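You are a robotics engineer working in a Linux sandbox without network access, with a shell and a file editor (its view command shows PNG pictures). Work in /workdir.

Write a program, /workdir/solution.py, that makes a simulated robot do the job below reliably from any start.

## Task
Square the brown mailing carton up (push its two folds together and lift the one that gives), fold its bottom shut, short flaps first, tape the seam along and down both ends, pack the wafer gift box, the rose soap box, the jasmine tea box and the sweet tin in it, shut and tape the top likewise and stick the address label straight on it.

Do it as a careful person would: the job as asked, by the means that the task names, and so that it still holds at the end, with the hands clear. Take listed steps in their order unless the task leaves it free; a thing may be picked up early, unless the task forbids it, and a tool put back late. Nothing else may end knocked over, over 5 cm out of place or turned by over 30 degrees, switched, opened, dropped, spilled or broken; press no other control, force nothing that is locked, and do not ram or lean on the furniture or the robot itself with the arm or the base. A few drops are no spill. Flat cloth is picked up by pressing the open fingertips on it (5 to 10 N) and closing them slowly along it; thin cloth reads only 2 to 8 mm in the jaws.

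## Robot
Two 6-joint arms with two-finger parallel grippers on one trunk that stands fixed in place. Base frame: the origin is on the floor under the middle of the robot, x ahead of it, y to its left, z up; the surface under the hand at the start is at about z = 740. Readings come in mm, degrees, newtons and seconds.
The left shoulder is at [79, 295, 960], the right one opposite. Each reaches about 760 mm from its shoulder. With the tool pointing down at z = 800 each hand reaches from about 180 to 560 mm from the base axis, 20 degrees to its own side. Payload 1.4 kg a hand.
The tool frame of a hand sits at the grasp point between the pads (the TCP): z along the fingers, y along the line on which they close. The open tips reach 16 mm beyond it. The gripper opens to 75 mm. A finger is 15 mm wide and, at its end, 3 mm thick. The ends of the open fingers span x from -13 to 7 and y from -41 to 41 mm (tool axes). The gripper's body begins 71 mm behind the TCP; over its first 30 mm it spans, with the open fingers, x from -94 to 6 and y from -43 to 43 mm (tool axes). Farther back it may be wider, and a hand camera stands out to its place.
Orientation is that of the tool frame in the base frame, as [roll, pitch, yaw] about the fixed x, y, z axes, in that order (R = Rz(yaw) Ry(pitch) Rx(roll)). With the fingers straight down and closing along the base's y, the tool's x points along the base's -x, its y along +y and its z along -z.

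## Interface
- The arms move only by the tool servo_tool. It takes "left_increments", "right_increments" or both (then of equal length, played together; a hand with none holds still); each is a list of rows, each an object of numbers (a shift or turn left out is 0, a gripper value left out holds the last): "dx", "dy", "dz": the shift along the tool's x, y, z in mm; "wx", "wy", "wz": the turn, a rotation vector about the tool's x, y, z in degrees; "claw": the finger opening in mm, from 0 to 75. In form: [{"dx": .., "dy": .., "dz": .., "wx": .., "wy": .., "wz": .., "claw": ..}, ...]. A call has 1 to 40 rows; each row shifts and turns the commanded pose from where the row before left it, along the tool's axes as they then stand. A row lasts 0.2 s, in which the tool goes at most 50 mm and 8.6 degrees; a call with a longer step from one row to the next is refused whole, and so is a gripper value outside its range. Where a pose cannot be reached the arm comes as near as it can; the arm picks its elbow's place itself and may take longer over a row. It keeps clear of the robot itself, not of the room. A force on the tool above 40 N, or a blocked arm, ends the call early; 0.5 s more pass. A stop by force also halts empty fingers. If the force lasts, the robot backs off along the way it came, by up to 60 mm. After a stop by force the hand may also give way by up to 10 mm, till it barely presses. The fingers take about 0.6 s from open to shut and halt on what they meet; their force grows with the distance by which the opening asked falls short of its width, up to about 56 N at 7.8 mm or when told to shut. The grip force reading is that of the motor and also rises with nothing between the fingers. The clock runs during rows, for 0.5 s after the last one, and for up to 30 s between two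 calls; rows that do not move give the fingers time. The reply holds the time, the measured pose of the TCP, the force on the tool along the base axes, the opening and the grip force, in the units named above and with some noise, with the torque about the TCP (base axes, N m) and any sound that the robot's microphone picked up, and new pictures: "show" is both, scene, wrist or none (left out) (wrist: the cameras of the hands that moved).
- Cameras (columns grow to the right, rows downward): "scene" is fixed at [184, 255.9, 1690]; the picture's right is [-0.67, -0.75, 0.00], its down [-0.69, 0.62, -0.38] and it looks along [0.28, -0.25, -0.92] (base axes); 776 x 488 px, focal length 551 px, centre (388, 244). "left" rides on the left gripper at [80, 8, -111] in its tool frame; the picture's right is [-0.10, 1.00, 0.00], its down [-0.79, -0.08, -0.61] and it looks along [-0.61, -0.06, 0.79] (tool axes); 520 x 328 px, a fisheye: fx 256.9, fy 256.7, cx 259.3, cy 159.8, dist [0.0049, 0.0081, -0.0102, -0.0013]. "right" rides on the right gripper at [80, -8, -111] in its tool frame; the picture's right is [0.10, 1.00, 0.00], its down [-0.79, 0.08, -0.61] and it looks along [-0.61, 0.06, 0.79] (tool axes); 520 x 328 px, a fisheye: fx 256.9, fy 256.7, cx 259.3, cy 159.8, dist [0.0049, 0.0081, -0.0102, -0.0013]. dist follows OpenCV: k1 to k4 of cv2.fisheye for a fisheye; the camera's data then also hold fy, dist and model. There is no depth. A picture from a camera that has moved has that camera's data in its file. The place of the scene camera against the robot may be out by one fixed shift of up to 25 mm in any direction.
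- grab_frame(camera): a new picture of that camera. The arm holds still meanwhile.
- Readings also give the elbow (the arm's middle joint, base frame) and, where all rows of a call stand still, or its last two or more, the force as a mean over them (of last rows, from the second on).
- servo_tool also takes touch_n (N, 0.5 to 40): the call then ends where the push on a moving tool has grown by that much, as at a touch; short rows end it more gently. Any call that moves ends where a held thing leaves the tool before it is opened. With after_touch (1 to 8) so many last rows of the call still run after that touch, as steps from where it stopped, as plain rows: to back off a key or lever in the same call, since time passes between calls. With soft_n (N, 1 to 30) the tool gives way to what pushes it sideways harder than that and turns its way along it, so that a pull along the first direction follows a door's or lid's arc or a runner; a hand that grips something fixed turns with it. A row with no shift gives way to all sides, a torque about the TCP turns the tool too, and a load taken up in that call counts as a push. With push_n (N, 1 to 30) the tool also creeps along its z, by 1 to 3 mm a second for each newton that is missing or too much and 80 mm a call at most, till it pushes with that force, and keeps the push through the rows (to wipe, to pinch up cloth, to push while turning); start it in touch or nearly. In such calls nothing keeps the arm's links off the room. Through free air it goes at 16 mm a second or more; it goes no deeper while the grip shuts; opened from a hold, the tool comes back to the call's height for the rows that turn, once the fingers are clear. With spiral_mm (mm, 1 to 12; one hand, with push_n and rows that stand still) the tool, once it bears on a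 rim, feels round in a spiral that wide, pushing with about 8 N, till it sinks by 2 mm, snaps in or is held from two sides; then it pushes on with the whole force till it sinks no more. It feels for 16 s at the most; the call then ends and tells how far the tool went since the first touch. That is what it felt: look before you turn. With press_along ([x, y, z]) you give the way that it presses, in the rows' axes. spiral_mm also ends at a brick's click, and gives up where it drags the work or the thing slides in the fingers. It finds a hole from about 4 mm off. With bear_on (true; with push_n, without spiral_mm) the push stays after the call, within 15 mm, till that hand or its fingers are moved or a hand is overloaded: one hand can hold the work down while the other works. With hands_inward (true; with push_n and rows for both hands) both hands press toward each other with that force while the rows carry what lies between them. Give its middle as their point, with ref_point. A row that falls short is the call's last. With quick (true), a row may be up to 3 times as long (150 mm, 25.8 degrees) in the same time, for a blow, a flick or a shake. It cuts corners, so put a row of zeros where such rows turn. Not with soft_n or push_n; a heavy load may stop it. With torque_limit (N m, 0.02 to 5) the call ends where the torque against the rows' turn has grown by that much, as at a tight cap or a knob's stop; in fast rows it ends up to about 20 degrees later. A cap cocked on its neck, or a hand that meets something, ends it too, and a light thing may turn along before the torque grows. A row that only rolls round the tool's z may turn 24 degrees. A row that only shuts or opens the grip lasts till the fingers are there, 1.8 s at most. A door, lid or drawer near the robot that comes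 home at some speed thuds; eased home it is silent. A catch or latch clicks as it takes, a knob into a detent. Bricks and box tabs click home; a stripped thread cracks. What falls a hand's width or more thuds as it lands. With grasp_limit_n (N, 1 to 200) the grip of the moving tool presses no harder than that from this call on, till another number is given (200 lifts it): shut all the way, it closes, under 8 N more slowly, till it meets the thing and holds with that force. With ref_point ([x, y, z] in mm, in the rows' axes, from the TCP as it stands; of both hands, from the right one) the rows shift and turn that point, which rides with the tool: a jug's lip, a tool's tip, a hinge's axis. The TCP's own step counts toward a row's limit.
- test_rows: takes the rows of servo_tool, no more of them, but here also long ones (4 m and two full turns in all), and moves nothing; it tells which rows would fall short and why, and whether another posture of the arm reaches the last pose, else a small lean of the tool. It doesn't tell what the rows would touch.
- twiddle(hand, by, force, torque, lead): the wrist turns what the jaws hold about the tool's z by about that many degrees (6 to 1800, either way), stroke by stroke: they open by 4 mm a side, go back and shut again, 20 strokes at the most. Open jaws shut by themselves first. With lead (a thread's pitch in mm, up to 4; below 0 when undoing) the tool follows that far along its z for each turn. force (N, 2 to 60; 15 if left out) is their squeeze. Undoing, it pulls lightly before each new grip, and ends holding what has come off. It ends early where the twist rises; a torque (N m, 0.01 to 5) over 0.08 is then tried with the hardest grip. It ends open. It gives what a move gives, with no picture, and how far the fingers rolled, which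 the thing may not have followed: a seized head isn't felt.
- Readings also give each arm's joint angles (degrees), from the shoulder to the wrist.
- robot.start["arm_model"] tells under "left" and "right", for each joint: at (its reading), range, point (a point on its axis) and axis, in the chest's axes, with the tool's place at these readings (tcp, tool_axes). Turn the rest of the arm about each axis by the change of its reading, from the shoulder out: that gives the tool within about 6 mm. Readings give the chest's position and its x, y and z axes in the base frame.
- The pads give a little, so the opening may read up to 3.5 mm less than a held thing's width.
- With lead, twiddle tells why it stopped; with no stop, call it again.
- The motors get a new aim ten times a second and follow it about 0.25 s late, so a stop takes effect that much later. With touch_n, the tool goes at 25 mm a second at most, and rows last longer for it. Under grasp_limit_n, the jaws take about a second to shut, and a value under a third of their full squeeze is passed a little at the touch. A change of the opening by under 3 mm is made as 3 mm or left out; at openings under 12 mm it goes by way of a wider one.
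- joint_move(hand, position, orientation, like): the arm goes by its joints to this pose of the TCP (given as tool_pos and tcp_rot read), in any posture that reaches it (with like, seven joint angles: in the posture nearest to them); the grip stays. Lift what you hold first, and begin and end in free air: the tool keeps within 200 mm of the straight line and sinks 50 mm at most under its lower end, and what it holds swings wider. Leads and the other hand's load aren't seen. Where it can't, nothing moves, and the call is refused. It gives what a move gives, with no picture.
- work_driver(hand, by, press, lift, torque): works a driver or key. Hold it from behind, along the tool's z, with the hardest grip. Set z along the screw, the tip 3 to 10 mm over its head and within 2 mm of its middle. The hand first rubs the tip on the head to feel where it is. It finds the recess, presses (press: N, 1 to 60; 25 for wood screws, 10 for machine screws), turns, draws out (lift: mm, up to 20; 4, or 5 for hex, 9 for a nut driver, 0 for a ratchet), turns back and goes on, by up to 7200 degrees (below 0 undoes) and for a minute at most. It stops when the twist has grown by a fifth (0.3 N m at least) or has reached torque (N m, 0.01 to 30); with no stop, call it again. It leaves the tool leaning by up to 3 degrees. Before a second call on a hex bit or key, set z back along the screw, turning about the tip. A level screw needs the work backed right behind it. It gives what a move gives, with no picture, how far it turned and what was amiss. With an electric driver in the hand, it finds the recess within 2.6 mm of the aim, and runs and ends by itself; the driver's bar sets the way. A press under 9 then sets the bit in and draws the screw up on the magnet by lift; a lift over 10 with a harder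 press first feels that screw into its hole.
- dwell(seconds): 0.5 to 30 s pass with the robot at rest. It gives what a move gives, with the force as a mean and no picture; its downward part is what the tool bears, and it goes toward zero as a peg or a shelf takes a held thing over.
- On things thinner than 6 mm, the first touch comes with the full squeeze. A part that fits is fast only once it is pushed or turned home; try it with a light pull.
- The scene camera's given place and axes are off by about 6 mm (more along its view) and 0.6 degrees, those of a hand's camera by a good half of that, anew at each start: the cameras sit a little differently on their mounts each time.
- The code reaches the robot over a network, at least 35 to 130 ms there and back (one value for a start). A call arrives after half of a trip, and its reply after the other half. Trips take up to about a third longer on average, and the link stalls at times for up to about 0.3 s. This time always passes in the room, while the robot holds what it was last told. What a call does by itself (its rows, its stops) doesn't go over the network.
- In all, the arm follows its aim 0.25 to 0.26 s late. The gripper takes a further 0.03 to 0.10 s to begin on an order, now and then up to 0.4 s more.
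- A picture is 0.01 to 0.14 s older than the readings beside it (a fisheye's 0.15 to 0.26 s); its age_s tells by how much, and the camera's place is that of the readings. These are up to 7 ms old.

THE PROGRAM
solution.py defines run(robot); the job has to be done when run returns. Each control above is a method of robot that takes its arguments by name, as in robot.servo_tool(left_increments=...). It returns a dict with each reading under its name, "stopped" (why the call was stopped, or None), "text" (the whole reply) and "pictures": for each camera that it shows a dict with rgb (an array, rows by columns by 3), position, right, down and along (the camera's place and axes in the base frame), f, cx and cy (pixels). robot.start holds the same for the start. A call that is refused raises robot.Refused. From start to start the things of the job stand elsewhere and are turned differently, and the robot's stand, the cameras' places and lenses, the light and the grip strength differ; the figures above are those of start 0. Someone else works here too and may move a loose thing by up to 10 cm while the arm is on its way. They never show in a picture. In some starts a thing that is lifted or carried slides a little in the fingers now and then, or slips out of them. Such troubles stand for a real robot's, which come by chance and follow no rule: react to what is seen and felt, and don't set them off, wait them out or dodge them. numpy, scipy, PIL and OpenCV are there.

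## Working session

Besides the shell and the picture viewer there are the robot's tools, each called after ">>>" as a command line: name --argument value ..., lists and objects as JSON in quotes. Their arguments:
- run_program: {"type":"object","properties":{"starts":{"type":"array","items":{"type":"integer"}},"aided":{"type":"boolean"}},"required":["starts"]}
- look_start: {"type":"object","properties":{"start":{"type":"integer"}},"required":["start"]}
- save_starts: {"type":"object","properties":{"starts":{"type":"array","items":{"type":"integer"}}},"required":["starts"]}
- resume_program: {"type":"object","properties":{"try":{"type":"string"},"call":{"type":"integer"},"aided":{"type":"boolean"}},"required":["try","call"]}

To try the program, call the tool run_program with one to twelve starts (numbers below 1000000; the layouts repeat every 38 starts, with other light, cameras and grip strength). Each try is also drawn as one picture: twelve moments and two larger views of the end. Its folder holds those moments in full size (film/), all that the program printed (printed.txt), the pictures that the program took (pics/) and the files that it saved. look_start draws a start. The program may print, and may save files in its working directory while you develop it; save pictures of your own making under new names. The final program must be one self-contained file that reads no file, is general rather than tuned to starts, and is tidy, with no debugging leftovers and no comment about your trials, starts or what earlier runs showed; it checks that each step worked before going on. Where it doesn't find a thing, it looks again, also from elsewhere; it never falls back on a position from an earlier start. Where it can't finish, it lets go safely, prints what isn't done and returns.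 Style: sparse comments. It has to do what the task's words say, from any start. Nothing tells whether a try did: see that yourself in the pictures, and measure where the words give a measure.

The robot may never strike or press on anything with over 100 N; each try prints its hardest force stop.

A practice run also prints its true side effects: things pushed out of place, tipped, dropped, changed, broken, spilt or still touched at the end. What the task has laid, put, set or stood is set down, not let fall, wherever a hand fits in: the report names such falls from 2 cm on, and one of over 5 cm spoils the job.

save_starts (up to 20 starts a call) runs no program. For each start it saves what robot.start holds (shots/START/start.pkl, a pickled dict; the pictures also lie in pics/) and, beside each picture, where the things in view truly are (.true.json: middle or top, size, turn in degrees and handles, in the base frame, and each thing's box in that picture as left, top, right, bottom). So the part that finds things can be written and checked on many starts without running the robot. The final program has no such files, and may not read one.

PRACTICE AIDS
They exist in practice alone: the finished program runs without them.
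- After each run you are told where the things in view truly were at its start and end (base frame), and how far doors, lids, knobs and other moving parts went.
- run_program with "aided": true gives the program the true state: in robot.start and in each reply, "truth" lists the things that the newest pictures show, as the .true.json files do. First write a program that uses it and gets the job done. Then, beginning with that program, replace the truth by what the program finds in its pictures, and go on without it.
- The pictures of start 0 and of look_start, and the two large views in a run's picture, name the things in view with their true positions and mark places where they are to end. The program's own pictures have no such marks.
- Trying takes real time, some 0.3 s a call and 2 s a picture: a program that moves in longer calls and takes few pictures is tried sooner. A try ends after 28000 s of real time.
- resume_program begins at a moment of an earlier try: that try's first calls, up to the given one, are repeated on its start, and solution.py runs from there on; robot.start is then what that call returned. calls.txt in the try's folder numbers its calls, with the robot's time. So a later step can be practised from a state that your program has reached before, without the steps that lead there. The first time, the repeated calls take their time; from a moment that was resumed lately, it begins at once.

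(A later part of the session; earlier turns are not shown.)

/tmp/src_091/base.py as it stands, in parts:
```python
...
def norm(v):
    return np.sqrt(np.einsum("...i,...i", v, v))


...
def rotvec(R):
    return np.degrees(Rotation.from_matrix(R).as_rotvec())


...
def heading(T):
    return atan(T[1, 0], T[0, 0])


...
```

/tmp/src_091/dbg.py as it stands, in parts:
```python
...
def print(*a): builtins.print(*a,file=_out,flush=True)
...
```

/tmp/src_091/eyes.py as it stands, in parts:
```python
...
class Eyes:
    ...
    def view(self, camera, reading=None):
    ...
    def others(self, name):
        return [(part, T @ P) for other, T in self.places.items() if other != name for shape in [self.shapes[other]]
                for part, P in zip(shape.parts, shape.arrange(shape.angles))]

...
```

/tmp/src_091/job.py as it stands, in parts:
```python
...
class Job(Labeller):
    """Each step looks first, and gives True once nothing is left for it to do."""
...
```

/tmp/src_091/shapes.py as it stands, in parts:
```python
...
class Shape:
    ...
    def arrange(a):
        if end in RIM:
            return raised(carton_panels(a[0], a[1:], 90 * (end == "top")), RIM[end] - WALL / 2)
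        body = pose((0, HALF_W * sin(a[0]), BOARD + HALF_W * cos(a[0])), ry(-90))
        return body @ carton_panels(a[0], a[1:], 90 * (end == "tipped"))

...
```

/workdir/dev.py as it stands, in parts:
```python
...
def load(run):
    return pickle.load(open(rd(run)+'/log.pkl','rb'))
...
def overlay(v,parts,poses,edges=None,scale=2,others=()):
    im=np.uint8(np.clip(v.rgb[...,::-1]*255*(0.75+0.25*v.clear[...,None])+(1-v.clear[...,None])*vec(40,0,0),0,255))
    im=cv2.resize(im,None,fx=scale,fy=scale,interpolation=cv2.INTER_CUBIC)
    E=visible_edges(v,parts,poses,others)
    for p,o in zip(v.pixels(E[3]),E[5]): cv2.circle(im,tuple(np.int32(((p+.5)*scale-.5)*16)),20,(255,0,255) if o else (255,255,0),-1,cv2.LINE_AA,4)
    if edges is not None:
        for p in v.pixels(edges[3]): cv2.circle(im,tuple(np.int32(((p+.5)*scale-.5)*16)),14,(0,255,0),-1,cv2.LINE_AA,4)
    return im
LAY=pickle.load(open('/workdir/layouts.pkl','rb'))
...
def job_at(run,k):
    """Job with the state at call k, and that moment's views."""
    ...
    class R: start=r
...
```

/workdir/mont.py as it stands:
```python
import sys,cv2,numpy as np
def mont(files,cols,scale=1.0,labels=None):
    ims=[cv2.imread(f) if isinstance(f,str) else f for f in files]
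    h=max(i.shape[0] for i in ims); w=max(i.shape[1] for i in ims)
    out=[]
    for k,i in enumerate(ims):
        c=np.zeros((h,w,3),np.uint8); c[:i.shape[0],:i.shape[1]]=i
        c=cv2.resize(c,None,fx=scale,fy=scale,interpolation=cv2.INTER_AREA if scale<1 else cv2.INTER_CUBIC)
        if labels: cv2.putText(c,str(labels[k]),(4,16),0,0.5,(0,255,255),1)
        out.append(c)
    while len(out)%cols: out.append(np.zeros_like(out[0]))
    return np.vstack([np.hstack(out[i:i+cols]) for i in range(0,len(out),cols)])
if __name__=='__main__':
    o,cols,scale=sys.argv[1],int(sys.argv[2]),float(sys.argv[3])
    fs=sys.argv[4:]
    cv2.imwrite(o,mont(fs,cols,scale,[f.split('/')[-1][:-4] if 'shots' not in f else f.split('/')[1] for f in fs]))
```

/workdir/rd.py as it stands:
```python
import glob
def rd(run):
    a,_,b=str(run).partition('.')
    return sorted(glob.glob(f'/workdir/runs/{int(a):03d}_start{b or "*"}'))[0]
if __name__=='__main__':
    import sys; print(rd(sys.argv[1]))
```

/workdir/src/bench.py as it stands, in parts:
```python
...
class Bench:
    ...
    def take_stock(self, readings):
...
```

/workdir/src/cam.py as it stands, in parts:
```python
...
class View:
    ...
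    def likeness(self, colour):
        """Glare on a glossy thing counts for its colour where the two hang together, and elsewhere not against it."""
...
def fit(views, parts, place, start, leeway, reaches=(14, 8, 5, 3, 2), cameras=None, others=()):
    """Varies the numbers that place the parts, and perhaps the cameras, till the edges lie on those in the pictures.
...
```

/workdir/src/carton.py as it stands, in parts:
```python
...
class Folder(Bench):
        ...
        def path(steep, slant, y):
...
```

```bash
cd /workdir && cat dev.py | head -90; cat src/dbg.py | head -120
```

```text
import pickle,json,glob,os,sys
from mont import mont
from rd import rd
for _f in open('/workdir/order.txt').read().split():
    exec(compile(open(f'/workdir/src/{_f}.py').read(),f'src/{_f}.py','exec'))
np.set_printoptions(precision=1,suppress=True,linewidth=170)
def box_edges(c,size,yaw):
    P=np.array([[x,y,z] for x in(-1,1) for y in(-1,1) for z in(-1,1)])*np.array(size)/2
    P=P@rz(yaw).T+c
    return [(P[i],P[j]) for i in range(8) for j in range(i) if bin(i^j).count('1')==1]
def draw(v,edges,scale=2,img=None,col=(255,0,255),T=None):
    if img is None: img=cv2.resize(v.rgb[...,::-1],None,fx=scale,fy=scale,interpolation=cv2.INTER_CUBIC)
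    for a,b in edges:
        p=(v.project(np.linspace(a,b,12),T)+0.5)*scale-0.5
        cv2.polylines(img,[np.round(np.clip(p,-1e4,1e4)*16).astype(np.int32)],False,col,1,cv2.LINE_AA,4)
    return img
def truth0(s):
    T={}
    for c in ['scene','left','right']:
        for t in json.load(open(f'/workdir/shots/{s%38}/pics/000_{c}.true.json'))['things']: T[t['name']]=t
    return T
def load(run):
    return pickle.load(open(rd(run)+'/log.pkl','rb'))
def rectify(v,F,x0,x1,y0,y1,k=3,grid=20):
    xs=np.arange(x0,x1,1/k); ys=np.arange(y1,y0,-1/k)
    X,Y=np.meshgrid(xs,ys); p=v.project(apply(F,np.stack([X,Y,0*X],-1))).astype(np.float32)
    im=cv2.remap(np.uint8(np.clip(v.rgb[...,::-1]*255,0,255)),p[...,0],p[...,1],cv2.INTER_CUBIC)
    if grid:
        for x in range(int(np.ceil(x0/grid))*grid,x1,grid):
            for y in range(int(np.ceil(y0/grid))*grid,y1,grid): cv2.circle(im,(int((x-x0)*k),int((y1-y)*k)),1,(255,255,0),-1)
            cv2.putText(im,str(x),(int((x-x0)*k)-8,10),0,.35,(255,255,0))
        for y in range(int(np.ceil(y0/grid))*grid,y1,grid): cv2.putText(im,str(y),(0,int((y1-y)*k)+4),0,.35,(255,255,0))
    return im
def overlay(v,parts,poses,edges=None,scale=2,others=()):
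    im=np.uint8(np.clip(v.rgb[...,::-1]*255*(0.75+0.25*v.clear[...,None])+(1-v.clear[...,None])*vec(40,0,0),0,255))
    im=cv2.resize(im,None,fx=scale,fy=scale,interpolation=cv2.INTER_CUBIC)
    E=visible_edges(v,parts,poses,others)
    for p,o in zip(v.pixels(E[3]),E[5]): cv2.circle(im,tuple(np.int32(((p+.5)*scale-.5)*16)),20,(255,0,255) if o else (255,255,0),-1,cv2.LINE_AA,4)
    if edges is not None:
        for p in v.pixels(edges[3]): cv2.circle(im,tuple(np.int32(((p+.5)*scale-.5)*16)),14,(0,255,0),-1,cv2.LINE_AA,4)
    return im
LAY=pickle.load(open('/workdir/layouts.pkl','rb'))
def bare(s=None):
    class F: start=pickle.load(open('/workdir/shots/0/start.pkl','rb'))
    a=Arms(F,Room())
    if s is not None: a.room.solids.update({n:SHAPES[n].blocks(T) for n,T in LAY[s].items() if n not in('table','flat carton')})
    return a
def job_at(run,k):
    """Job with the state at call k, and that moment's views."""
    L=load(run); n=max(i for i in range(k+1) if L[i] and 'left_tool_pos' in L[i]); r=dict(L[n]); r['pictures']=dict(r.get('pictures') or {})
    for x in L[n+1:]:
        if 'left_tool_pos' in x: break
        r['pictures'].update(x['pictures'])
    class R: start=r
    j=Job(R); st=L[k]['state']
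    for n,o in dict(job=j,arms=j.arms,room=j.room,eyes=j.eyes).items(): o.__dict__.update(st.get(n,{}))
    j.eyes.shapes.update({n:LIES[n][i] for n,i in st.get('lies',{}).items()})
    if st.get('shape'):
        (a,kw),an=st['shape']; j.eyes.shapes['carton']=carton_shape(*a,**kw); j.eyes.shapes['carton'].angles=an
    return j,{c:j.eyes.view(c) for c in r['pictures']}
def gaps(j,h,n=4):
    b=j.arms.balls(h); G=[(float(g.min()),name,int(g.argmin())) for name,S in j.room.solids.items() for g in [np.min([block_gap(x,b[0])-b[1] for x in S],0)]]
    return [(round(g),name,i) for g,name,i in sorted(G)[:n]], np.int_(solve(h,j.arms.at(h))[0])
def true_carton(L,k,S):
    for i in sorted(range(len(L)),key=lambda i:abs(i-k-.4)):
        for t in (L[i] or {}).get('truth') or []:
            if L[i].get('pictures') and t['name'].endswith('carton inside'):
                return placed(*t['top'][:2],heading(S)+wrap(t['yaw']+90-heading(S),180))
def fingers(run,calls,hands=HANDS,z0=0):
    L=load(run); j=job_at(run,calls[0])[0]
    for k in calls:
        if 'left_tool_pos' not in L[k]: continue
        S=L[k]['state']['eyes']['places']['carton']; C=true_carton(L,k,S)
        for h in hands:
            T=inv(C)@j.arms.at(h,L[k]); o=L[k][h+'_opening']/2+2
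            print(k,h[0],'tips',apply(T,(-2,o,16))-UP*z0,apply(T,(-2,-o,16))-UP*z0,'y',np.int_(100*T[:3,1]),'z',np.int_(100*T[:3,2]),'carton off',(inv(S)@C)[:2,3])
def surveyed(run):
    L=load(run); j,V=job_at(run,5); return j,[V['scene']]+[j.eyes.view(h,r) for r in L[1:5] for h in HANDS]
def tipsof(run,ks,end):
    L=load(run); j=job_at(run,ks[0])[0]; S=j.eyes.places['carton']
    for k in ks:
        def tip(h,s): return np.int_(np.round(apply(inv(S)@j.arms.at(h,L[k]),(-2,s*(L[k][h+'_opening']/2+2),16))-UP*RIM[end]))
        if 't' in L[k]: print(k,'L',tip(LEFT,1),tip(LEFT,-1),'R',tip(RIGHT,1),tip(RIGHT,-1),'F',*[np.int_(S[:3,:3].T@L[k][h+'_contact_force']) for h in HANDS])
        else: print(k,*['%s=%d'%(''.join(w[0] for w in t['name'].split()[3:]),t['now']) for t in L[k]['truth'] if 'now' in t and end in t['name']])
def why(s,hand,poses,skip=(),opening=None):
    poses=np.reshape(poses,(-1,4,4)); q=solve(hand,poses)[0]; m,sp=s.motors(hand,poses); k=int(np.argmin(sp)); b=s.balls(hand,q,opening)
    G={n:np.min([block_gap(x,b[0])-b[1] for x in S],0) for n,S in s.room.solids.items() if not n.startswith(tuple(skip)) and S}
    r=s.balls(hand,m,opening); G['read']=np.min([block_gap(x,r[0])-r[1] for x in s.room.solids['robot']],0)+2
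    N=sorted(G,key=lambda n:G[n].min())[:2]
    return 'spare %.0f at %d %s;'%(sp[k],k,np.int_(m[k]))+''.join(' %s %.0f at %s;'%(n,G[n].min(),np.int_(np.unravel_index(G[n].argmin(),G[n].shape))) for n in N)+' other %.0f'%balls_gap(b,s.balls(OTHER[hand])).min()

import pickle,builtins,base64,traceback,time,copy
_out=open('out.txt','w')
def print(*a): builtins.print(*a,file=_out,flush=True)
np.set_printoptions(precision=1,suppress=True,linewidth=170)
STATE=None
TRUTH={}
def short(n): return n.replace('brown mailing carton','c')
class Proxy:
    def __init__(s,r):
        s.r=r; s.start=r.start; s.Refused=r.Refused; s.log=[]; s.job=None; s.quiet=False
    def snap(s):
        j=s.job
        if j is None: return None
        return copy.deepcopy({n:{k:v for k,v in o.__dict__.items() if k not in('robot','room','arms','eyes','reading','shapes','doubts','take_stock','glance','survey')} for n,o in parts(j).items()}|dict(lies={n:LIES[n].index(j.eyes.shapes[n]) for n in LIES},doubts=[n for n in LIES if len(j.eyes.doubts.get(n) or ())>1],shape=(j.eyes.shapes['carton'].made,j.eyes.shapes['carton'].angles) if 'carton' in j.eyes.shapes else None))
    def note(s,r):
        s.log.append(dict(r))
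        if r.get('pictures') and r.get('truth'):
            f={short(t['name']):t for t in r['truth']}; TRUTH.update(f)
            for t in f.values(): t['call']=len(s.log)-1
            print('    T',' '.join('%s=%d'%(''.join(w[0] for w in n.split()[1:]),t['now']) for n,t in sorted(f.items()) if 'now' in t),*['%s %s %s %s;'%(n[:8],np.int_(t.get('centre',t.get('top'))),t.get('yaw'),t.get('tilt','')) for n,t in f.items() if n in WATCH])
    def __getattr__(s,name):
        def call(**k):
            if s.log and s.log[-1] is not None: s.log[-1].setdefault('state',s.snap())
            r=getattr(s.r,name)(**k)
            if name=='servo_tool':
                st=[f.name for f in traceback.extract_stack() if f.name not in('call','send','move','go','run','main','<lambda>','attempt')][-2:]
                for h in HANDS:
                    if h+'_increments' in k:
                        print('#%d'%len(s.log),'/'.join(st),h[0],'t',r['t'],np.int_(np.round(r[h+'_tool_pos'])),'e',np.int_(np.round(vec(*r[h+'_tool_pos'])-s.job.arms.aim[h][:3,3])),'F',vec(*(r.get(h+'_mean force') or r[h+'_contact_force'])),'op',r[h+'_opening'])
            extra=[l[:220] for l in r['text'].split('\n') if l and not l.startswith(('left_','right_','chest','t:','left joints','right joints','stops so far')) and 'png' not in l]
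            if extra: print('  TEXT',extra)
            s.note(r); gun_report(s.job,r)
            return r
        return call
WATCH=['c inside']
def parts(j): return dict(job=j,**{n:getattr(j,n) for n in('arms','room','eyes') if hasattr(j,n)})
def mark(name):
    P.log[-1]['state']=P.snap(); print('=== %s at call %d%s'%(name,len(P.log)-1,'' if 't' in P.log[-1] else ' (no readings)'))
def pic(*cams):
    for c in cams: P.grab_frame(camera=c)
def run(robot):
    global P
    P=Proxy(robot)
    st=pickle.loads(base64.b64decode(STATE)) if STATE else None
    if st: P.log=[None]*st['n']; P.start=dict(st['reading'],**robot.start); TRUTH.update(st['truth'])
    P.note(P.start)
    j=P.job=Job(P)
    if st:
        for n,o in parts(j).items(): o.__dict__.update(st['state'].get(n,{}))
        j.eyes.shapes.update({n:LIES[n][i] for n,i in st['state'].get('lies',{}).items()}); j.eyes.doubts.update({n:LIES[n] for n in LIES if n in st['state'].get('doubts',()) or n not in j.eyes.places})
        if st['state'].get('shape'):
            (a,k),an=st['state']['shape']; j.eyes.shapes['carton']=carton_shape(*a,**k); j.eyes.shapes['carton'].angles=an
    try: main(j)
    except Exception: print(traceback.format_exc()[-1500:])
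    finally:
        mark('end'); pickle.dump(P.log,open('log.pkl','wb'))
VERB=[False]; LOUD=[]
_ease=Arms.ease
def ease(s,hand,poses,skip=(),opening=None,other=True):
    v=_ease(s,hand,poses,skip,opening,other)
    if VERB[0] and np.ndim(v)==0:
        q,sp=solve(hand,np.reshape(poses,(-1,4,4))); k=int(np.argmin(sp)); b=s.balls(hand,q,opening)
        G={n:np.min([block_gap(x,b[0])-b[1] for x in S],0) for n,S in s.room.solids.items() if n not in skip and S}
        n=min(G,key=lambda n:G[n].min())
        print('      ease %s %.0f: spare %.0f at %d %s; %s %.0f at %s; other %.0f'%(hand,v,sp[k],k,np.int_(q[k]),n,G[n].min(),np.int_(np.unravel_index(G[n].argmin(),G[n].shape)),balls_gap(b,s.balls(OTHER[hand])).min() if other else 999))
    return v
Arms.ease=ease
_choose=choose
def choose(options,rate,what,enough=6):
    t=time.time(); R=[]
    def r(o): R.append((rate(o),o)); return R[-1][0]
    VERB[0]=what in LOUD
    try: return _choose(options,r,what,enough)
    finally:
        sc,ch=max(R,key=lambda p:p[0],default=(-99,None))
        f=lambda c:'T(%d,%d,%d,%d)'%(*c[:3,3],heading(c)) if isinstance(c,np.ndarray) and c.shape==(4,4) else '('+' '.join(map(f,c))+')' if isinstance(c,(tuple,list)) else str(c)
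        print('   chose',what,'%.1f'%sc,f(ch)[:100],'(%d, %.1fs)'%(len(R),time.time()-t))
        if sc<0 and R: VERB[0]=True; rate(ch)
        VERB[0]=False
CS=[None]; _cs=carton_shape
def carton_shape(*a,**k): s=_cs(*a,**k); s.made=(a,k); return s
def steps(j,upto=99,limit=7):
    n=0
    for i,(w,f,*a) in enumerate(j.steps()[:upto]):
        k=0
        while getattr(j,'done',0)<=i:
            try:
                if f(*a): j.done=i+1
            except (Trouble,P.Refused) as t:
                mark('TROUBLE in %s: %s [%s]'%(f.__name__,t,'/'.join(x.name for x in traceback.extract_tb(t.__traceback__)[2:] if x.name not in('go','move','send')))); n+=1
                if n>=limit: return
                j.let_go()
            k+=1; mark('%d %s %s %s'%(i,f.__name__,a,'done' if getattr(j,'done',0)>i else 'round'))
            if k>13: return print('TROUBLE: too many rounds')
def gun_report(j,r):
    ld=j.arms.load[RIGHT]
    if not ld or ld['name']!='gun' or 'carton' not in j.eyes.places: return
    S=j.eyes.places['carton']; G=j.arms.at(RIGHT,r if 'left_tool_pos' in r else None)@inv(ld['grip'])
    def d(G):
        L=inv(S)@G; h=-L[:3,0]
        return '%s a %.0f side %.0f twist %.0f'%(apply(L,ROLLER),atan(h[2],h[1]),np.degrees(np.arcsin(h[0])),np.degrees(np.arcsin(L[0,1])))
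    t=[t for t in r.get('truth') or [] if t['name']=='red tape gun' and r.get('pictures')]
    s=''
    if t:
        t=t[0]
        def res(w):
            R=turned(w)@G[:3,:3]
            return [*(R@vec(-93,-17.3,0)+t['centre']-t['handles'][0]),1.5*np.hypot(R[0,0],R[1,0])*wrap(heading(R)-t['yaw']),1.5*(np.degrees(np.arccos(np.clip(R[2,2],-1,1)))-t.get('tilt',0)),*(0.15*w)]
        s='| true '+d(pose(t['centre'],turned(least_squares(res,np.zeros(3)+.1).x)@G[:3,:3])@pose((0,0,-29)))
    if G[2,3]>TABLE+70 and (s or 'left_tool_pos' in r): print('      gun',d(G),s)
```

```bash
cd /workdir && export OMP_NUM_THREADS=1 && cat > /tmp/p.py <<'E'
from dev import *
ims=[]
for k in (155,180,357):
    j,V=job_at('92.269',k)
    v=V['scene']; sh=j.eyes.shapes['carton']; P=j.eyes.places['carton']@sh.arrange(sh.angles)
    im=overlay(v,sh.parts,P,scale=1)
    br=np.maximum(v.likeness('card'),v.likeness('tape'))
    ims+= [im, np.uint8(np.dstack([br*255,br*255*v.clear,v.clear*120]))]
    print(v.T[:3,3])
cv2.imwrite('v/a.png',mont(ims,2,0.8,None))
E
python3 - < /tmp/p.py
```

```text
[ -89.7 -696.5 1380.3]
[ -89.7 -696.5 1380.3]
[ -89.7 -696.5 1380.3]
```

View /workdir/v/a.png

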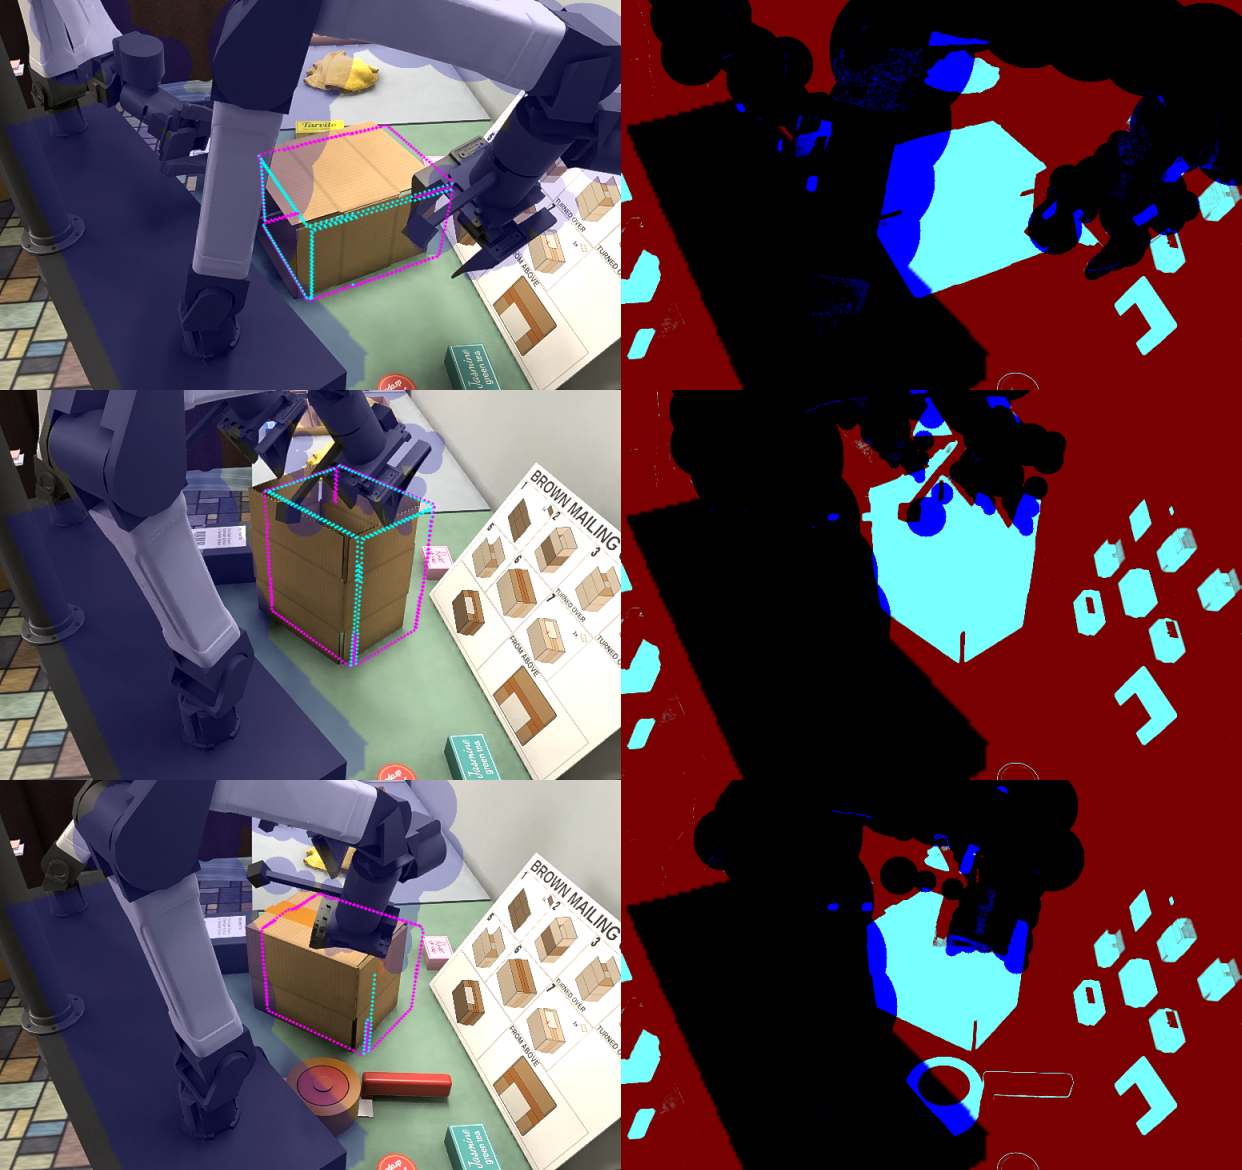

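```bash
cd /workdir && export OMP_NUM_THREADS=1 && cat sv2.py && sh s.sh 092.269 0 8 170 | cut -c1-170 | head -40 && cat src/cam.py
```

```text
# scene calibration check: sv2.py part old|new [starts]: error of scene-only carton fixes later in the run
exec(open('dev.py').read())
import builtins,re
part,old=int(sys.argv[1]),sys.argv[2]=='old'; lines=[]
if old:
    ns=dict(globals()); exec(open('/tmp/bench_old.py').read(),ns); ns['print']=lambda *a:None; Bench.take_stock=ns['Bench'].take_stock
def print(*a): lines.append(' '.join(map(str,a)))
runs={}
for d in sorted(glob.glob('runs/0[89]*_start*')):
    s=int(d.split('start')[1]); r='%d.%d'%(int(d[5:8]),s)
    if os.path.exists(d+'/out.txt') and re.search(r'^#4 \S*survey',open(d+'/out.txt').read(),re.M) and os.path.exists(d+'/log.pkl'): runs[s]=r
for s,r in sorted(runs.items())[part::2] if part<2 else runs.items():
    if len(sys.argv)>3 and str(s) not in sys.argv[3:]: continue
    L=load(r); R=[dict(x,pictures=dict(x['pictures'])) for x in L[0:5]]; R[-1]['pictures'].update(L[5]['pictures'])
    class F: start=L[0]
    j=Job(F); j.arms.reading=R[-1]; lines.clear()
    try: j.take_stock(R[old:])
    except Trouble as t: builtins.print(r,'TROUBLE',t); continue
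    e={n:int(norm((j.eyes.places[n]-T)[:2,3])) if n in j.eyes.places else 999 for n,T in LAY[s%38].items() if n!='table'}
    E=[]
    for end in ('bottom',):
        ks=[k for k,x in enumerate(L) if x and 'scene' in (x.get('pictures') or {}) and x.get('state',{}).get('shape') and x['state']['shape'][0][0][0]==end and x['state']['shape'][1][1]>80 and 'left_tool_pos' in L[k-1] and L[k-1]['left_tool_pos'][1]>400 and L[k-1]['right_tool_pos'][1]<-400 and L[k-1]['right_tool_pos'][2]>960]
        for k in ks[1:2]:
            j2,V=job_at(r,k); v=V['scene']; v.T=v.given@j.eyes.askew['scene']; S=j2.eyes.places['carton']; C=true_carton(L,k,S)
            if C is not None: f=j2.eyes.refine('carton',j2.eyes.shapes['carton'],[v],C); E.append(np.int_((f['T']-C)[:2,3]))
    builtins.print(r,*E,*['%s=%d'%(n,v) for n,v in e.items() if v>(25 if n=='leaflet' else 9)],end=' | ',flush=True)
    T bbf=0 btf=0 bw=178 fbf=0 ftf=0 lbf=0 ltf=0 lw=2 c inside [ 270 -129  818] -137.0 ;
#1 steps/survey l t 1.6 [271 150 951] e [1 0 1] F [ 1.8 -0.9  1. ] op 75.0
#1 steps/survey r t 1.6 [ 269 -149  950] e [-1  1  0] F [1.7 1.2 0.8] op 75.0
    T bbf=0 btf=0 bw=178 fbf=0 ftf=0 lbf=0 ltf=0 lw=2 c inside [ 270 -129  818] -137.0 ;
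#2 steps/survey l t 4.4 [401 310 987] e [1 0 2] F [ 0.   0.1 -0.4] op 75.0
#2 steps/survey r t 4.4 [ 351 -130  966] e [1 0 1] F [3.  1.2 0.9] op 75.0
    T bbf=0 btf=0 bw=178 fbf=0 ftf=0 lbf=0 ltf=0 lw=2 c inside [ 270 -129  818] -137.0 ;
#3 steps/survey l t 8.3 [353 131 966] e [3 1 1] F [1.1 0.2 0.8] op 75.0
#3 steps/survey r t 8.3 [ 401 -308  986] e [1 2 1] F [2.3 0.3 1.2] op 75.0
    T btf=0 bw=178 fbf=0 ftf=0 lbf=0 ltf=0 lw=2 c inside [ 270 -129  818] -137.0 ;
#4 steps/survey l t 11.3 [301 418 981] e [ 1 -2  1] F [-1.8 -1.6 -1.1] op 75.0
#4 steps/survey r t 11.3 [ 300 -422  980] e [ 0 -2  0] F [-2.1  2.  -1.6] op 75.0
    T bbf=0 btf=0 bw=178 ftf=0 ltf=0 lw=2 c inside [ 270 -129  818] -137.0 ;
    T bbf=0 btf=0 bw=178 ftf=0 ltf=0 lw=2 c inside [ 270 -129  818] -137.0 ;
   flat carton [(105, 0.84, 41, 0)] [ 332 -149] -47 []
   flat carton [(683, 0.84, 300, 0)] [ 306 -160] -47 []
   feeder [(389, 0.74, 173, 0)] [316 124] -28 []
   leaflet [(588, 0.7, 207, 0)] [ 575 -416] -26 []
   gun [(36, 0.31, 52, 0), (37, 0.24, 40, 0), (35, 0.04, 7, 0)] [126 -49] 83 []
   wafer gift box [(358, 0.71, 341, 0)] [488  93] -32 []
   rose soap box [(220, 0.68, 231, 0), (216, 0.67, 233, 0), (191, 0.61, 232, 0)] [ 659 -125] 52 []
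   jasmine tea box [(337, 0.72, 378, 0)] [482 -52] 59 []
  
survey share 0.8418153200419727
   gun [(18, 0.41, 10, 0), (17, 0.4, 14, 0), (16, 0.28, 16, 0)] [108 119] 14 []
#6 park/travel l t 34.5 [293 419 976] e [-7 -1 -4] F [3.2 2.1 0.7] op 75.0
    T bbf=0 btf=0 bw=178 ftf=0 ltf=0 lw=2 c inside [ 270 -129  818] -137.0 ;
    T bbf=0 btf=0 bw=178 ftf=0 ltf=0 lw=2 c inside [ 270 -129  818] -137.0 ;
    T bbf=0 btf=0 bw=178 ftf=0 ltf=0 lw=2 c inside [ 270 -129  818] -137.0 ;
   gun [(19, 0.54, 11, 0), (21, 0.43, 10, 0), (22, 0.31, 7, 0)] [107  85] 25 []
   gun [(19, 0.54, 11, 0), (21, 0.43, 10, 0), (22, 0.31, 7, 0)] [107  85] 25 []


# ---------------------------------------------------------------- pictures

# Hue and its tolerance in degrees, range of saturation, range of brightness.
COLOURS = {"card": (31, 11, 0.27, 0.85, 0.1, 2), "tape": (33, 15, 0.22, 2, 0.12, 2),
           "table": (112, 36, 0.1, 0.5, 0.12, 2), "red": (6, 12, 0.28, 2, 0.15, 2),
           "yellow": (55, 11, 0.45, 2, 0.15, 2), "pink": (-20, 30, 0.09, 0.5, 0.2, 2),
           "teal": (170, 22, 0.14, 2, 0.1, 2), "white": (0, 999, -1, 0.14, 0.66, 2),
           "paper": (32, 24, 0.04, 0.2, 0.64, 2), "grey": (0, 999, -1, 0.17, -1, 0.5),
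           "dark": (0, 999, -1, 2, -1, 0.33), "black": (0, 999, -1, 2, -1, 0.25),
           "shiny red": (9, 15, 0.27, 2, 0.15, 2), "steel": (0, 999, -1, 0.11, 0.25, 2)}
GLOSSY = ("yellow", "pink", "teal")


class View:
    """A picture with its camera; T takes camera axes (right, down, along) to the base frame."""

    def __init__(self, pic, gain=1.0):
        self.rgb = np.float32(pic["rgb"] * (gain / 255))
        u, _, vt = np.linalg.svd(np.column_stack([pic["right"], pic["down"], pic["along"]]))
        self.T = self.given = pose(pic["position"], u @ vt)
        self.f = vec(pic["f"], pic.get("fy", pic["f"]))
        self.c = vec(pic["cx"], pic["cy"])
        self.k = np.array(pic["dist"], float) if pic.get("model") == "fisheye" else None
        self.h, self.w = self.rgb.shape[:2]
        self.hsv = cv2.cvtColor(cv2.GaussianBlur(self.rgb, (0, 0), 0.7), cv2.COLOR_RGB2HSV)
        self.clear = np.ones((self.h, self.w), np.float32)
        if self.k is not None:
            self.clear[norm(np.indices((self.w, self.h)).T - self.c) > 272] = 0
        self.maps = {}

    def bent(self, t):
        k, t2 = self.k, t * t
        return t * (1 + t2 * (k[0] + t2 * (k[1] + t2 * (k[2] + t2 * k[3]))))

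    def pixels(self, c):
        if self.k is None:
            return c[..., :2] / np.maximum(c[..., 2:], 1e-3) * self.f + self.c
        r = np.maximum(np.hypot(c[..., 0], c[..., 1]), 1e-9)
        t = np.arctan2(r, c[..., 2])
        d = self.bent(np.minimum(t, 1.3)) + np.maximum(t - 1.3, 0)
        return c[..., :2] * (d / r)[..., None] * self.f + self.c

    def project(self, p):
        return self.pixels(apply(inv(self.T), p))

    def rays(self, px):
        n = (np.asarray(px, float) - self.c) / self.f
        if self.k is None:
            return unit(np.concatenate([n, np.ones(n.shape[:-1] + (1,))], -1))
        grid = np.linspace(0, 1.35, 400)
        t = np.interp(norm(n), self.bent(grid), grid)[..., None]
        return np.concatenate([unit(n) * np.sin(t), np.cos(t)], -1)

    def likeness(self, colour):
        """Glare on a glossy thing counts for its colour where the two hang together, and elsewhere not against it."""
        if colour not in self.maps:
            hue, spread, s_low, s_high, v_low, v_high = COLOURS[colour]
            h, s, v = np.moveaxis(self.hsv, -1, 0)
            paled = np.maximum(v / 0.6 * (colour in GLOSSY), 1)
            inside = [(spread - np.abs(wrap(h - hue))) / 6, (s * paled - s_low) / 0.06, (s_high - s) / 0.06,
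                      (v - v_low) / 0.06, (v_high - v) / 0.06]
            like = np.clip(np.min(inside, 0) + 0.5, 0, 1)
            if colour in GLOSSY:
                glare = (v > 0.62) & ((s < 0.17 * v * v) | (inside[0] > 0) & (s < s_low + 0.03))
                patches = ndimage.label(glare | (like > 0.5))[0].ravel()
                tinted = np.bincount(patches, like.ravel() > 0.7) > 0.12 * np.bincount(patches)
                like = np.maximum(like, glare * np.where(tinted[patches].reshape(v.shape), 1, 0.34 * (v > 0.8)))
            self.maps[colour] = np.float32(like)
        return self.maps[colour]

    def silhouette(self, hulls):
        mask = np.zeros((self.h, self.w), np.float32)
        for points in hulls:
            cv2.fillConvexPoly(mask, cv2.convexHull(np.int32(np.clip(self.project(points), -3000, 3000))), 1)
        return mask

    def hide_part(self, part):
        rays = self.rays(np.indices((self.w // 4, self.h // 4)).T * 4 + 1.5) @ self.T[:3, :3].T
        self.clear *= cv2.resize(np.float32(np.isinf(part.hit(self.T[:3, 3], rays))), (self.w, self.h))

    def hide_balls(self, middles, radii):
        for p, r in zip(apply(inv(self.T), middles), radii):
            if p[2] > 0.3 * norm(p):
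                at = np.clip(self.pixels(p), -3000, 3000)
                cv2.circle(self.clear, (int(at[0]), int(at[1])), int(self.f[0] * (r + 5) / max(p[2], r)), 0, -1)

    def evidence(self, colour, points):
        """From 1 where the points show the colour to -0.5 where they do not; 0 where they are hidden."""
        px = self.project(points)
        return (1.5 * sample(self.likeness(colour), px) - 0.5) * sample(self.clear, px)


def sample(image, px):
    flat = np.float32(np.clip(px, -9, 3000)).reshape(-1, 2)
    padded = np.resize(flat, (len(flat) // 512 + 1, 512, 2))
    values = cv2.remap(image, padded, None, cv2.INTER_LINEAR).reshape((-1,) + image.shape[2:])
    return values[:len(flat)].reshape(px.shape[:-1] + image.shape[2:])


class Prism:
    """A convex part of a thing: an outline in its own x-y plane, drawn out along z."""

    def __init__(self, outline, low, high, colour, rings=(0, 1), uprights=True, only=None):
        outline, n = np.array(outline, float), len(outline)
        ring = [np.c_[outline, np.full(n, z)] for z in (low, high)]
        sides = unit(np.cross(np.roll(ring[0], -1, 0) - ring[0], UP))
        self.colour, self.corners = colour, np.vstack(ring)
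        self.normals = np.vstack([sides, -UP, UP])
        self.offsets = np.r_[(sides * ring[0]).sum(1), -low, high]
        edges = [(ring[k][i], ring[k][(i + 1) % n], (i, n + k)) for k in rings for i in only or range(n)]
        edges += [(ring[0][i], ring[1][i], ((i - 1) % n, i)) for i in range(n * uprights)]
        points = [(a + (b - a) * (i + 0.5) / count, unit(b - a), faces) for a, b, faces in edges
                  for count in [int(norm(b - a) / 8 + 0.3)] for i in range(count)]
        self.points, self.tangents, self.faces = (np.array([p[k] for p in points]) for k in range(3))

    def hit(self, origin, rays):
        """How far the rays, in the part's own axes, go before they enter it."""
        rate, room = rays @ self.normals.T, self.offsets - self.normals @ origin
        rate = np.where(np.abs(rate) < 1e-9, 1e-9, rate)
        t = room / rate
        enter, leave = np.where(rate < 0, t, 0).max(-1), np.where(rate >= 0, t, 1e9).min(-1)
        return np.where(enter < leave, enter, np.inf)


def slab(low, high, colour, **edges):
    (a, b, c), (x, y, z) = low, high
    return Prism([(a, b), (x, b), (x, y), (a, y)], c, z, colour, **edges)


def drum(middle, radius, low, high, colour, **edges):
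    turn = np.linspace(0, 360, int(radius * 0.6) + 3, endpoint=False)
    return Prism(np.c_[cos(turn), sin(turn)] * radius + middle[:2], low, high, colour, **edges)


def visible_edges(view, parts, poses, others=()):
    """Points on the edges that the view shows: part, point and tangent in its axes, ray, way out, on the outline."""
    to_camera, found = inv(view.T) @ poses, []
    for i, (part, T) in enumerate(zip(parts, to_camera)):
        if len(part.points):
            front = (part.normals @ inv(T)[:3, 3] > part.offsets)[part.faces].sum(1)
            sharp = part.normals[part.faces].prod(1).sum(1) < 0.5
            k = (front == 1) | (front == 2) & sharp
            p = apply(T, part.points[k])
            out = unit(np.cross(part.tangents[k] @ T[:3, :3].T, p))
            out *= np.where(out @ apply(T, part.corners.mean(0)) > 0, -1, 1)[:, None]
            found.append((np.full(k.sum(), i), part.points[k], part.tangents[k], p, out, front[k] == 1))
    index, points, tangents, p, out, outline = map(np.concatenate, zip(*found))
    beside, keep = unit(unit(p) + out * 1.5 / view.f[0]), p[:, 2] > 0.3 * norm(p)
    colours = np.array([part.colour for part in parts])[index]
    for i, (part, T) in enumerate([*zip(parts, poses), *others]):
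        C = inv(T) @ view.T
        depth = np.where(index == i, np.inf, part.hit(C[:3, 3], beside @ C[:3, :3].T))
        keep &= depth > norm(p) + 8
        outline &= np.isinf(depth) | (colours != part.colour)
    return [a[keep] for a in (index, points, tangents, unit(p), out, outline, colours)]


def find_edges(view, parts, poses, reach, others=()):
    """Looks for the model's edges within reach pixels: by colour from afar, by contrast from near."""
    index, points, tangents, rays, out, outline, colours = visible_edges(view, parts, poses, others)
    step = 0.5 if reach < 4 else 1.0
    s = np.arange(-reach - 3, reach + 3.01, step)
    px = view.pixels(rays[:, None] + out[:, None] * s[:, None] / view.f[0])
    like = np.zeros(px.shape[:2])
    for colour in set(colours):
        like[colours == colour] = sample(view.likeness(colour), px[colours == colour])
    k = int(3 / step)
    clear = ndimage.minimum_filter1d(sample(view.clear, px), 2 * k + 1)[:, k:-k] > 0.9
    s, rows = s[k:-k], np.arange(len(px))
    if reach < 4:
        across = out[:, None] * np.r_[s[0] - 1, s[0] - 0.5, s, s[-1] + 0.5, s[-1] + 1][:, None]
        along = np.cross(rays, out)[:, None]
        rgb = sum(sample(view.rgb, view.pixels(rays[:, None] + (across + a * along) / view.f[0])) for a in (-1.5, 0, 1.5)) / 3
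        change = rgb[:, 4:] - rgb[:, :-4]
        strength = norm(change - 0.6 * change.mean(-1, keepdims=True)) / (rgb.mean((1, 2))[:, None] + 0.1) * 8
        score = strength * clear * (like[:, 1:1 - 2 * k] > 0.3) * (1 - 0.5 * (s / reach) ** 2)
    else:
        smooth = ndimage.uniform_filter1d(like, 3)
        strength = smooth[:, 1:-5] - smooth[:, 5:-1]
        score = strength * clear * outline[:, None] * (1 - 0.35 * np.abs(s / reach))
    peak = np.clip(score.argmax(1), 1, len(s) - 2)
    peak = np.clip(peak - 1 + np.stack([strength[rows, peak + d] for d in (-1, 0, 1)]).argmax(0), 1, len(s) - 2)
    a, b, c = (strength[rows, peak + d] for d in (-1, 0, 1))
    offset = s[peak] + step * np.clip((a - c) / np.minimum(2 * (a - 2 * b + c), -1e-6), -1, 1)
    good = (score.max(1) > 0.45) & (b >= np.maximum(a, c))
    seen = unit(rays + out * offset[:, None] / view.f[0])
    expected = int((clear[:, len(s) // 2] & (outline | good)).sum())
    return (index[good], points[good], tangents[good], seen[good] * view.f[0]), expected


def edge_errors(edges, to_camera):
    index, points, tangents, seen = edges
    T = to_camera[index]
    p = np.einsum("nij,nj->ni", T[:, :3, :3], points) + T[:, :3, 3]
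    return (unit(np.cross(np.einsum("nij,nj->ni", T[:, :3, :3], tangents), p)) * seen).sum(1)


def softened(errors, scale):
    return np.sign(errors) * np.sqrt(np.log1p((errors / scale) ** 2))


def fit(views, parts, place, start, leeway, reaches=(14, 8, 5, 3, 2), cameras=None, others=()):
    """Varies the numbers that place the parts, and perhaps the cameras, till the edges lie on those in the pictures.
    Gives the numbers, the count of edge points that agree, and their share of those that should show."""
    start, leeway = vec(*start), vec(*leeway)
    u = np.zeros(len(start))
    cameras = cameras or (lambda x: [v.T for v in views])

    def errors(u):
        x = start + u * leeway
        poses = place(x)
        return np.concatenate([edge_errors(e, inv(T) @ poses) for e, T in zip(edges, cameras(x))])

    for reach in reaches:
        poses = place(start + u * leeway)
        edges, expected = zip(*[find_edges(v, parts, poses, reach, others) for v in views])
        u = least_squares(lambda u: np.r_[softened(errors(u), 0.2 + reach / 4), 2 * u], u, max_nfev=4).x
        for v, T in zip(views, cameras(start + u * leeway)):
            v.T = T
    agree = int((np.abs(errors(u)) < max(1.3, reaches[-1] / 2)).sum())
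    fit.last = edges, errors(u)
    return start + u * leeway, agree, agree / max(sum(expected), 1)
```

```bash
cd /workdir && export OMP_NUM_THREADS=1 && cat > /tmp/p.py <<'E'
from dev import *
ims=[]
L=load('92.269')
j,V=job_at('92.269',5)
A=j.eyes.askew['scene']; print(A[:3,3],rotvec(A[:3,:3]))
for r in (L[0],None):
    v=j.eyes.view('scene',r)
    parts=[p for n in j.eyes.places for p in j.eyes.shapes[n].parts]; P=np.vstack([j.eyes.places[n]@j.eyes.shapes[n].arrange(j.eyes.shapes[n].angles) for n in j.eyes.places])
    ims.append(overlay(v,parts,P,scale=1))
    v.T=v.given
    ims.append(overlay(v,parts,P,scale=1))
for n,T in j.eyes.places.items(): print(n,(T-LAY[3][n])[:2,3],heading(T)-heading(LAY[3][n]))
cv2.imwrite('v/a.png',mont(ims,2,0.9,None))
E
python3 - < /tmp/p.py
```

```text
[-24.8  16.6 -12. ] [ 0.3 -1.  -0.7]
flat carton [2.5 0. ] -1.3242762270377781
feeder [5.7 0.1] -0.1458709651939607
leaflet [ 4.  -3.2] -0.04318372074176935
wafer gift box [ 5.1 -0.6] -0.48399890569002224
rose soap box [ 4.1 -2. ] 178.89057000090767
jasmine tea box [ 3.9 -0.7] 0.349495505853767
sweet tin [ 3.5 -1. ] -173.49011970076523
```

View /workdir/v/a.png

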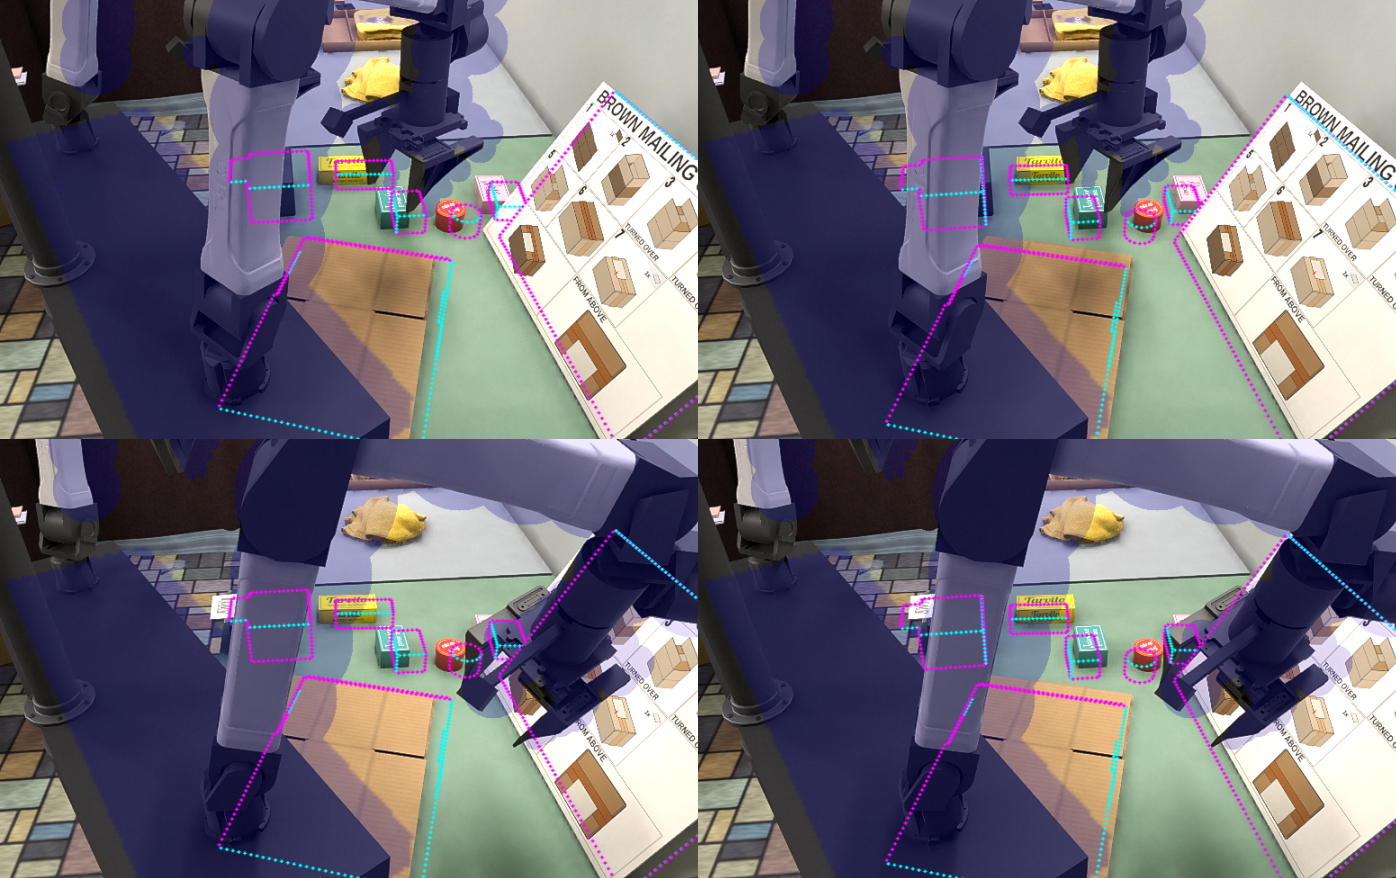

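```bash
cd /workdir && export OMP_NUM_THREADS=1 && cat > sv3.py <<'E'
# scene agreement after the survey: sv3.py part [starts]
exec(open('dev.py').read())
import builtins,re
part=int(sys.argv[1]); lines=[]
def print(*a): lines.append(' '.join(map(str,a)))
runs={}
for d in sorted(glob.glob('runs/0[6789]*_start*')+glob.glob('runs/1*_start*')):
    s=int(d.split('start')[1].split('_')[0]); r='%d.%d'%(int(d[5:8]),s)
    if int(d[5:8])>=68 and os.path.exists(d+'/out.txt') and re.search(r'^#4 \S*survey',open(d+'/out.txt').read(),re.M) and os.path.exists(d+'/log.pkl'): runs[s]=r
os.makedirs('/tmp/sv',exist_ok=True)
for s,r in sorted(runs.items())[part::2] if part<2 else runs.items():
    if len(sys.argv)>2 and str(s) not in sys.argv[2:]: continue
    f='/tmp/sv/%d.pkl'%s
    if not os.path.exists(f): pickle.dump([{k:v for k,v in x.items() if k!='state'} for x in load(r)[:6]],open(f,'wb'))
    L=pickle.load(open(f,'rb')); R=[dict(x,pictures=dict(x['pictures'])) for x in L[0:5]]; R[-1]['pictures'].update(L[5]['pictures'])
    class F: start=L[0]
    j=Job(F); j.arms.reading=R[-1]; lines.clear()
    try: j.take_stock(R)
    except Trouble as t: builtins.print(r,'TROUBLE',t); continue
    e={n:int(norm((j.eyes.places[n]-T)[:2,3])) if n in j.eyes.places else 999 for n,T in LAY[s%38].items() if n!='table'}
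    parts,P=zip(*j.eyes.others(None)); V=[j.eyes.view('scene',R[k]) for k in (0,-1)]
    _,n,sh=fit(V,parts,lambda x:np.array(P),[0],[1],(2,))
    builtins.print('%d:%.2f'%(s,sh),*['%s=%d'%(n[:4],v) for n,v in e.items() if v>(25 if n=='leaflet' else 9)],end=' | ',flush=True)
E
(python3 - 0 < sv3.py > /tmp/a0.txt 2>&1 &  python3 - 1 < sv3.py > /tmp/a1.txt 2>&1; wait); cat /tmp/a0.txt /tmp/a1.txt
```

```text
Still running in the background as job /tmp/bash_jobs.1000/49427259dfbd (pid 25515).
```

```bash
cat /tmp/a0.txt; echo; cat /tmp/a1.txt
```

```text
0:0.94 | 3:0.92 gun=11 | 6:0.91 | 8:0.90 | 14:0.88 | 17:0.91 wafe=10 rose=10 jasm=10 swee=10 | 19:0.91 | 21:0.92 | 23:0.91 | 25:0.91 | 28:0.93 wafe=11 rose=10 jasm=10 feed=10 | 31:0.87 | 33:0.91 | 36:0.90 | 39:0.89 | 101:0.89 | 105:0.94 | 113:0.92 | 124:0.93 | 128:0.90 | 130:0.91 | 135:0.92 | 142:0.95 wafe=13 rose=13 jasm=11 swee=10 feed=11 gun=10 | 148:0.94 | 158:0.93 | 164:0.93 feed=10 | 167:0.92 | 171:0.82 | 179:0.92 | 184:0.94 | 186:0.93 | 269:0.30 gun=999 | 5539:0.90 | 
2:0.91 | 5:0.90 | 7:0.96 | 12:0.92 feed=11 | 16:0.91 | 18:0.91 | 20:0.95 | 22:0.90 | 24:0.91 | 26:0.96 | 30:0.89 | 32:0.91 | 34:0.92 jasm=10 | 37:0.92 | 100:0.98 | 103:0.89 | 111:0.90 | 117:0.87 gun=999 | 125:0.88 | 129:0.91 | 132:0.90 | 136:0.92 | 147:0.90 | 155:0.93 gun=999 | 163:0.91 | 165:0.92 | 169:0.92 | 176:0.89 | 182:0.81 | 185:0.94 | 231:0.88 gun=710 | 3854:0.89 | 5779:0.78 gun=999 | 
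```

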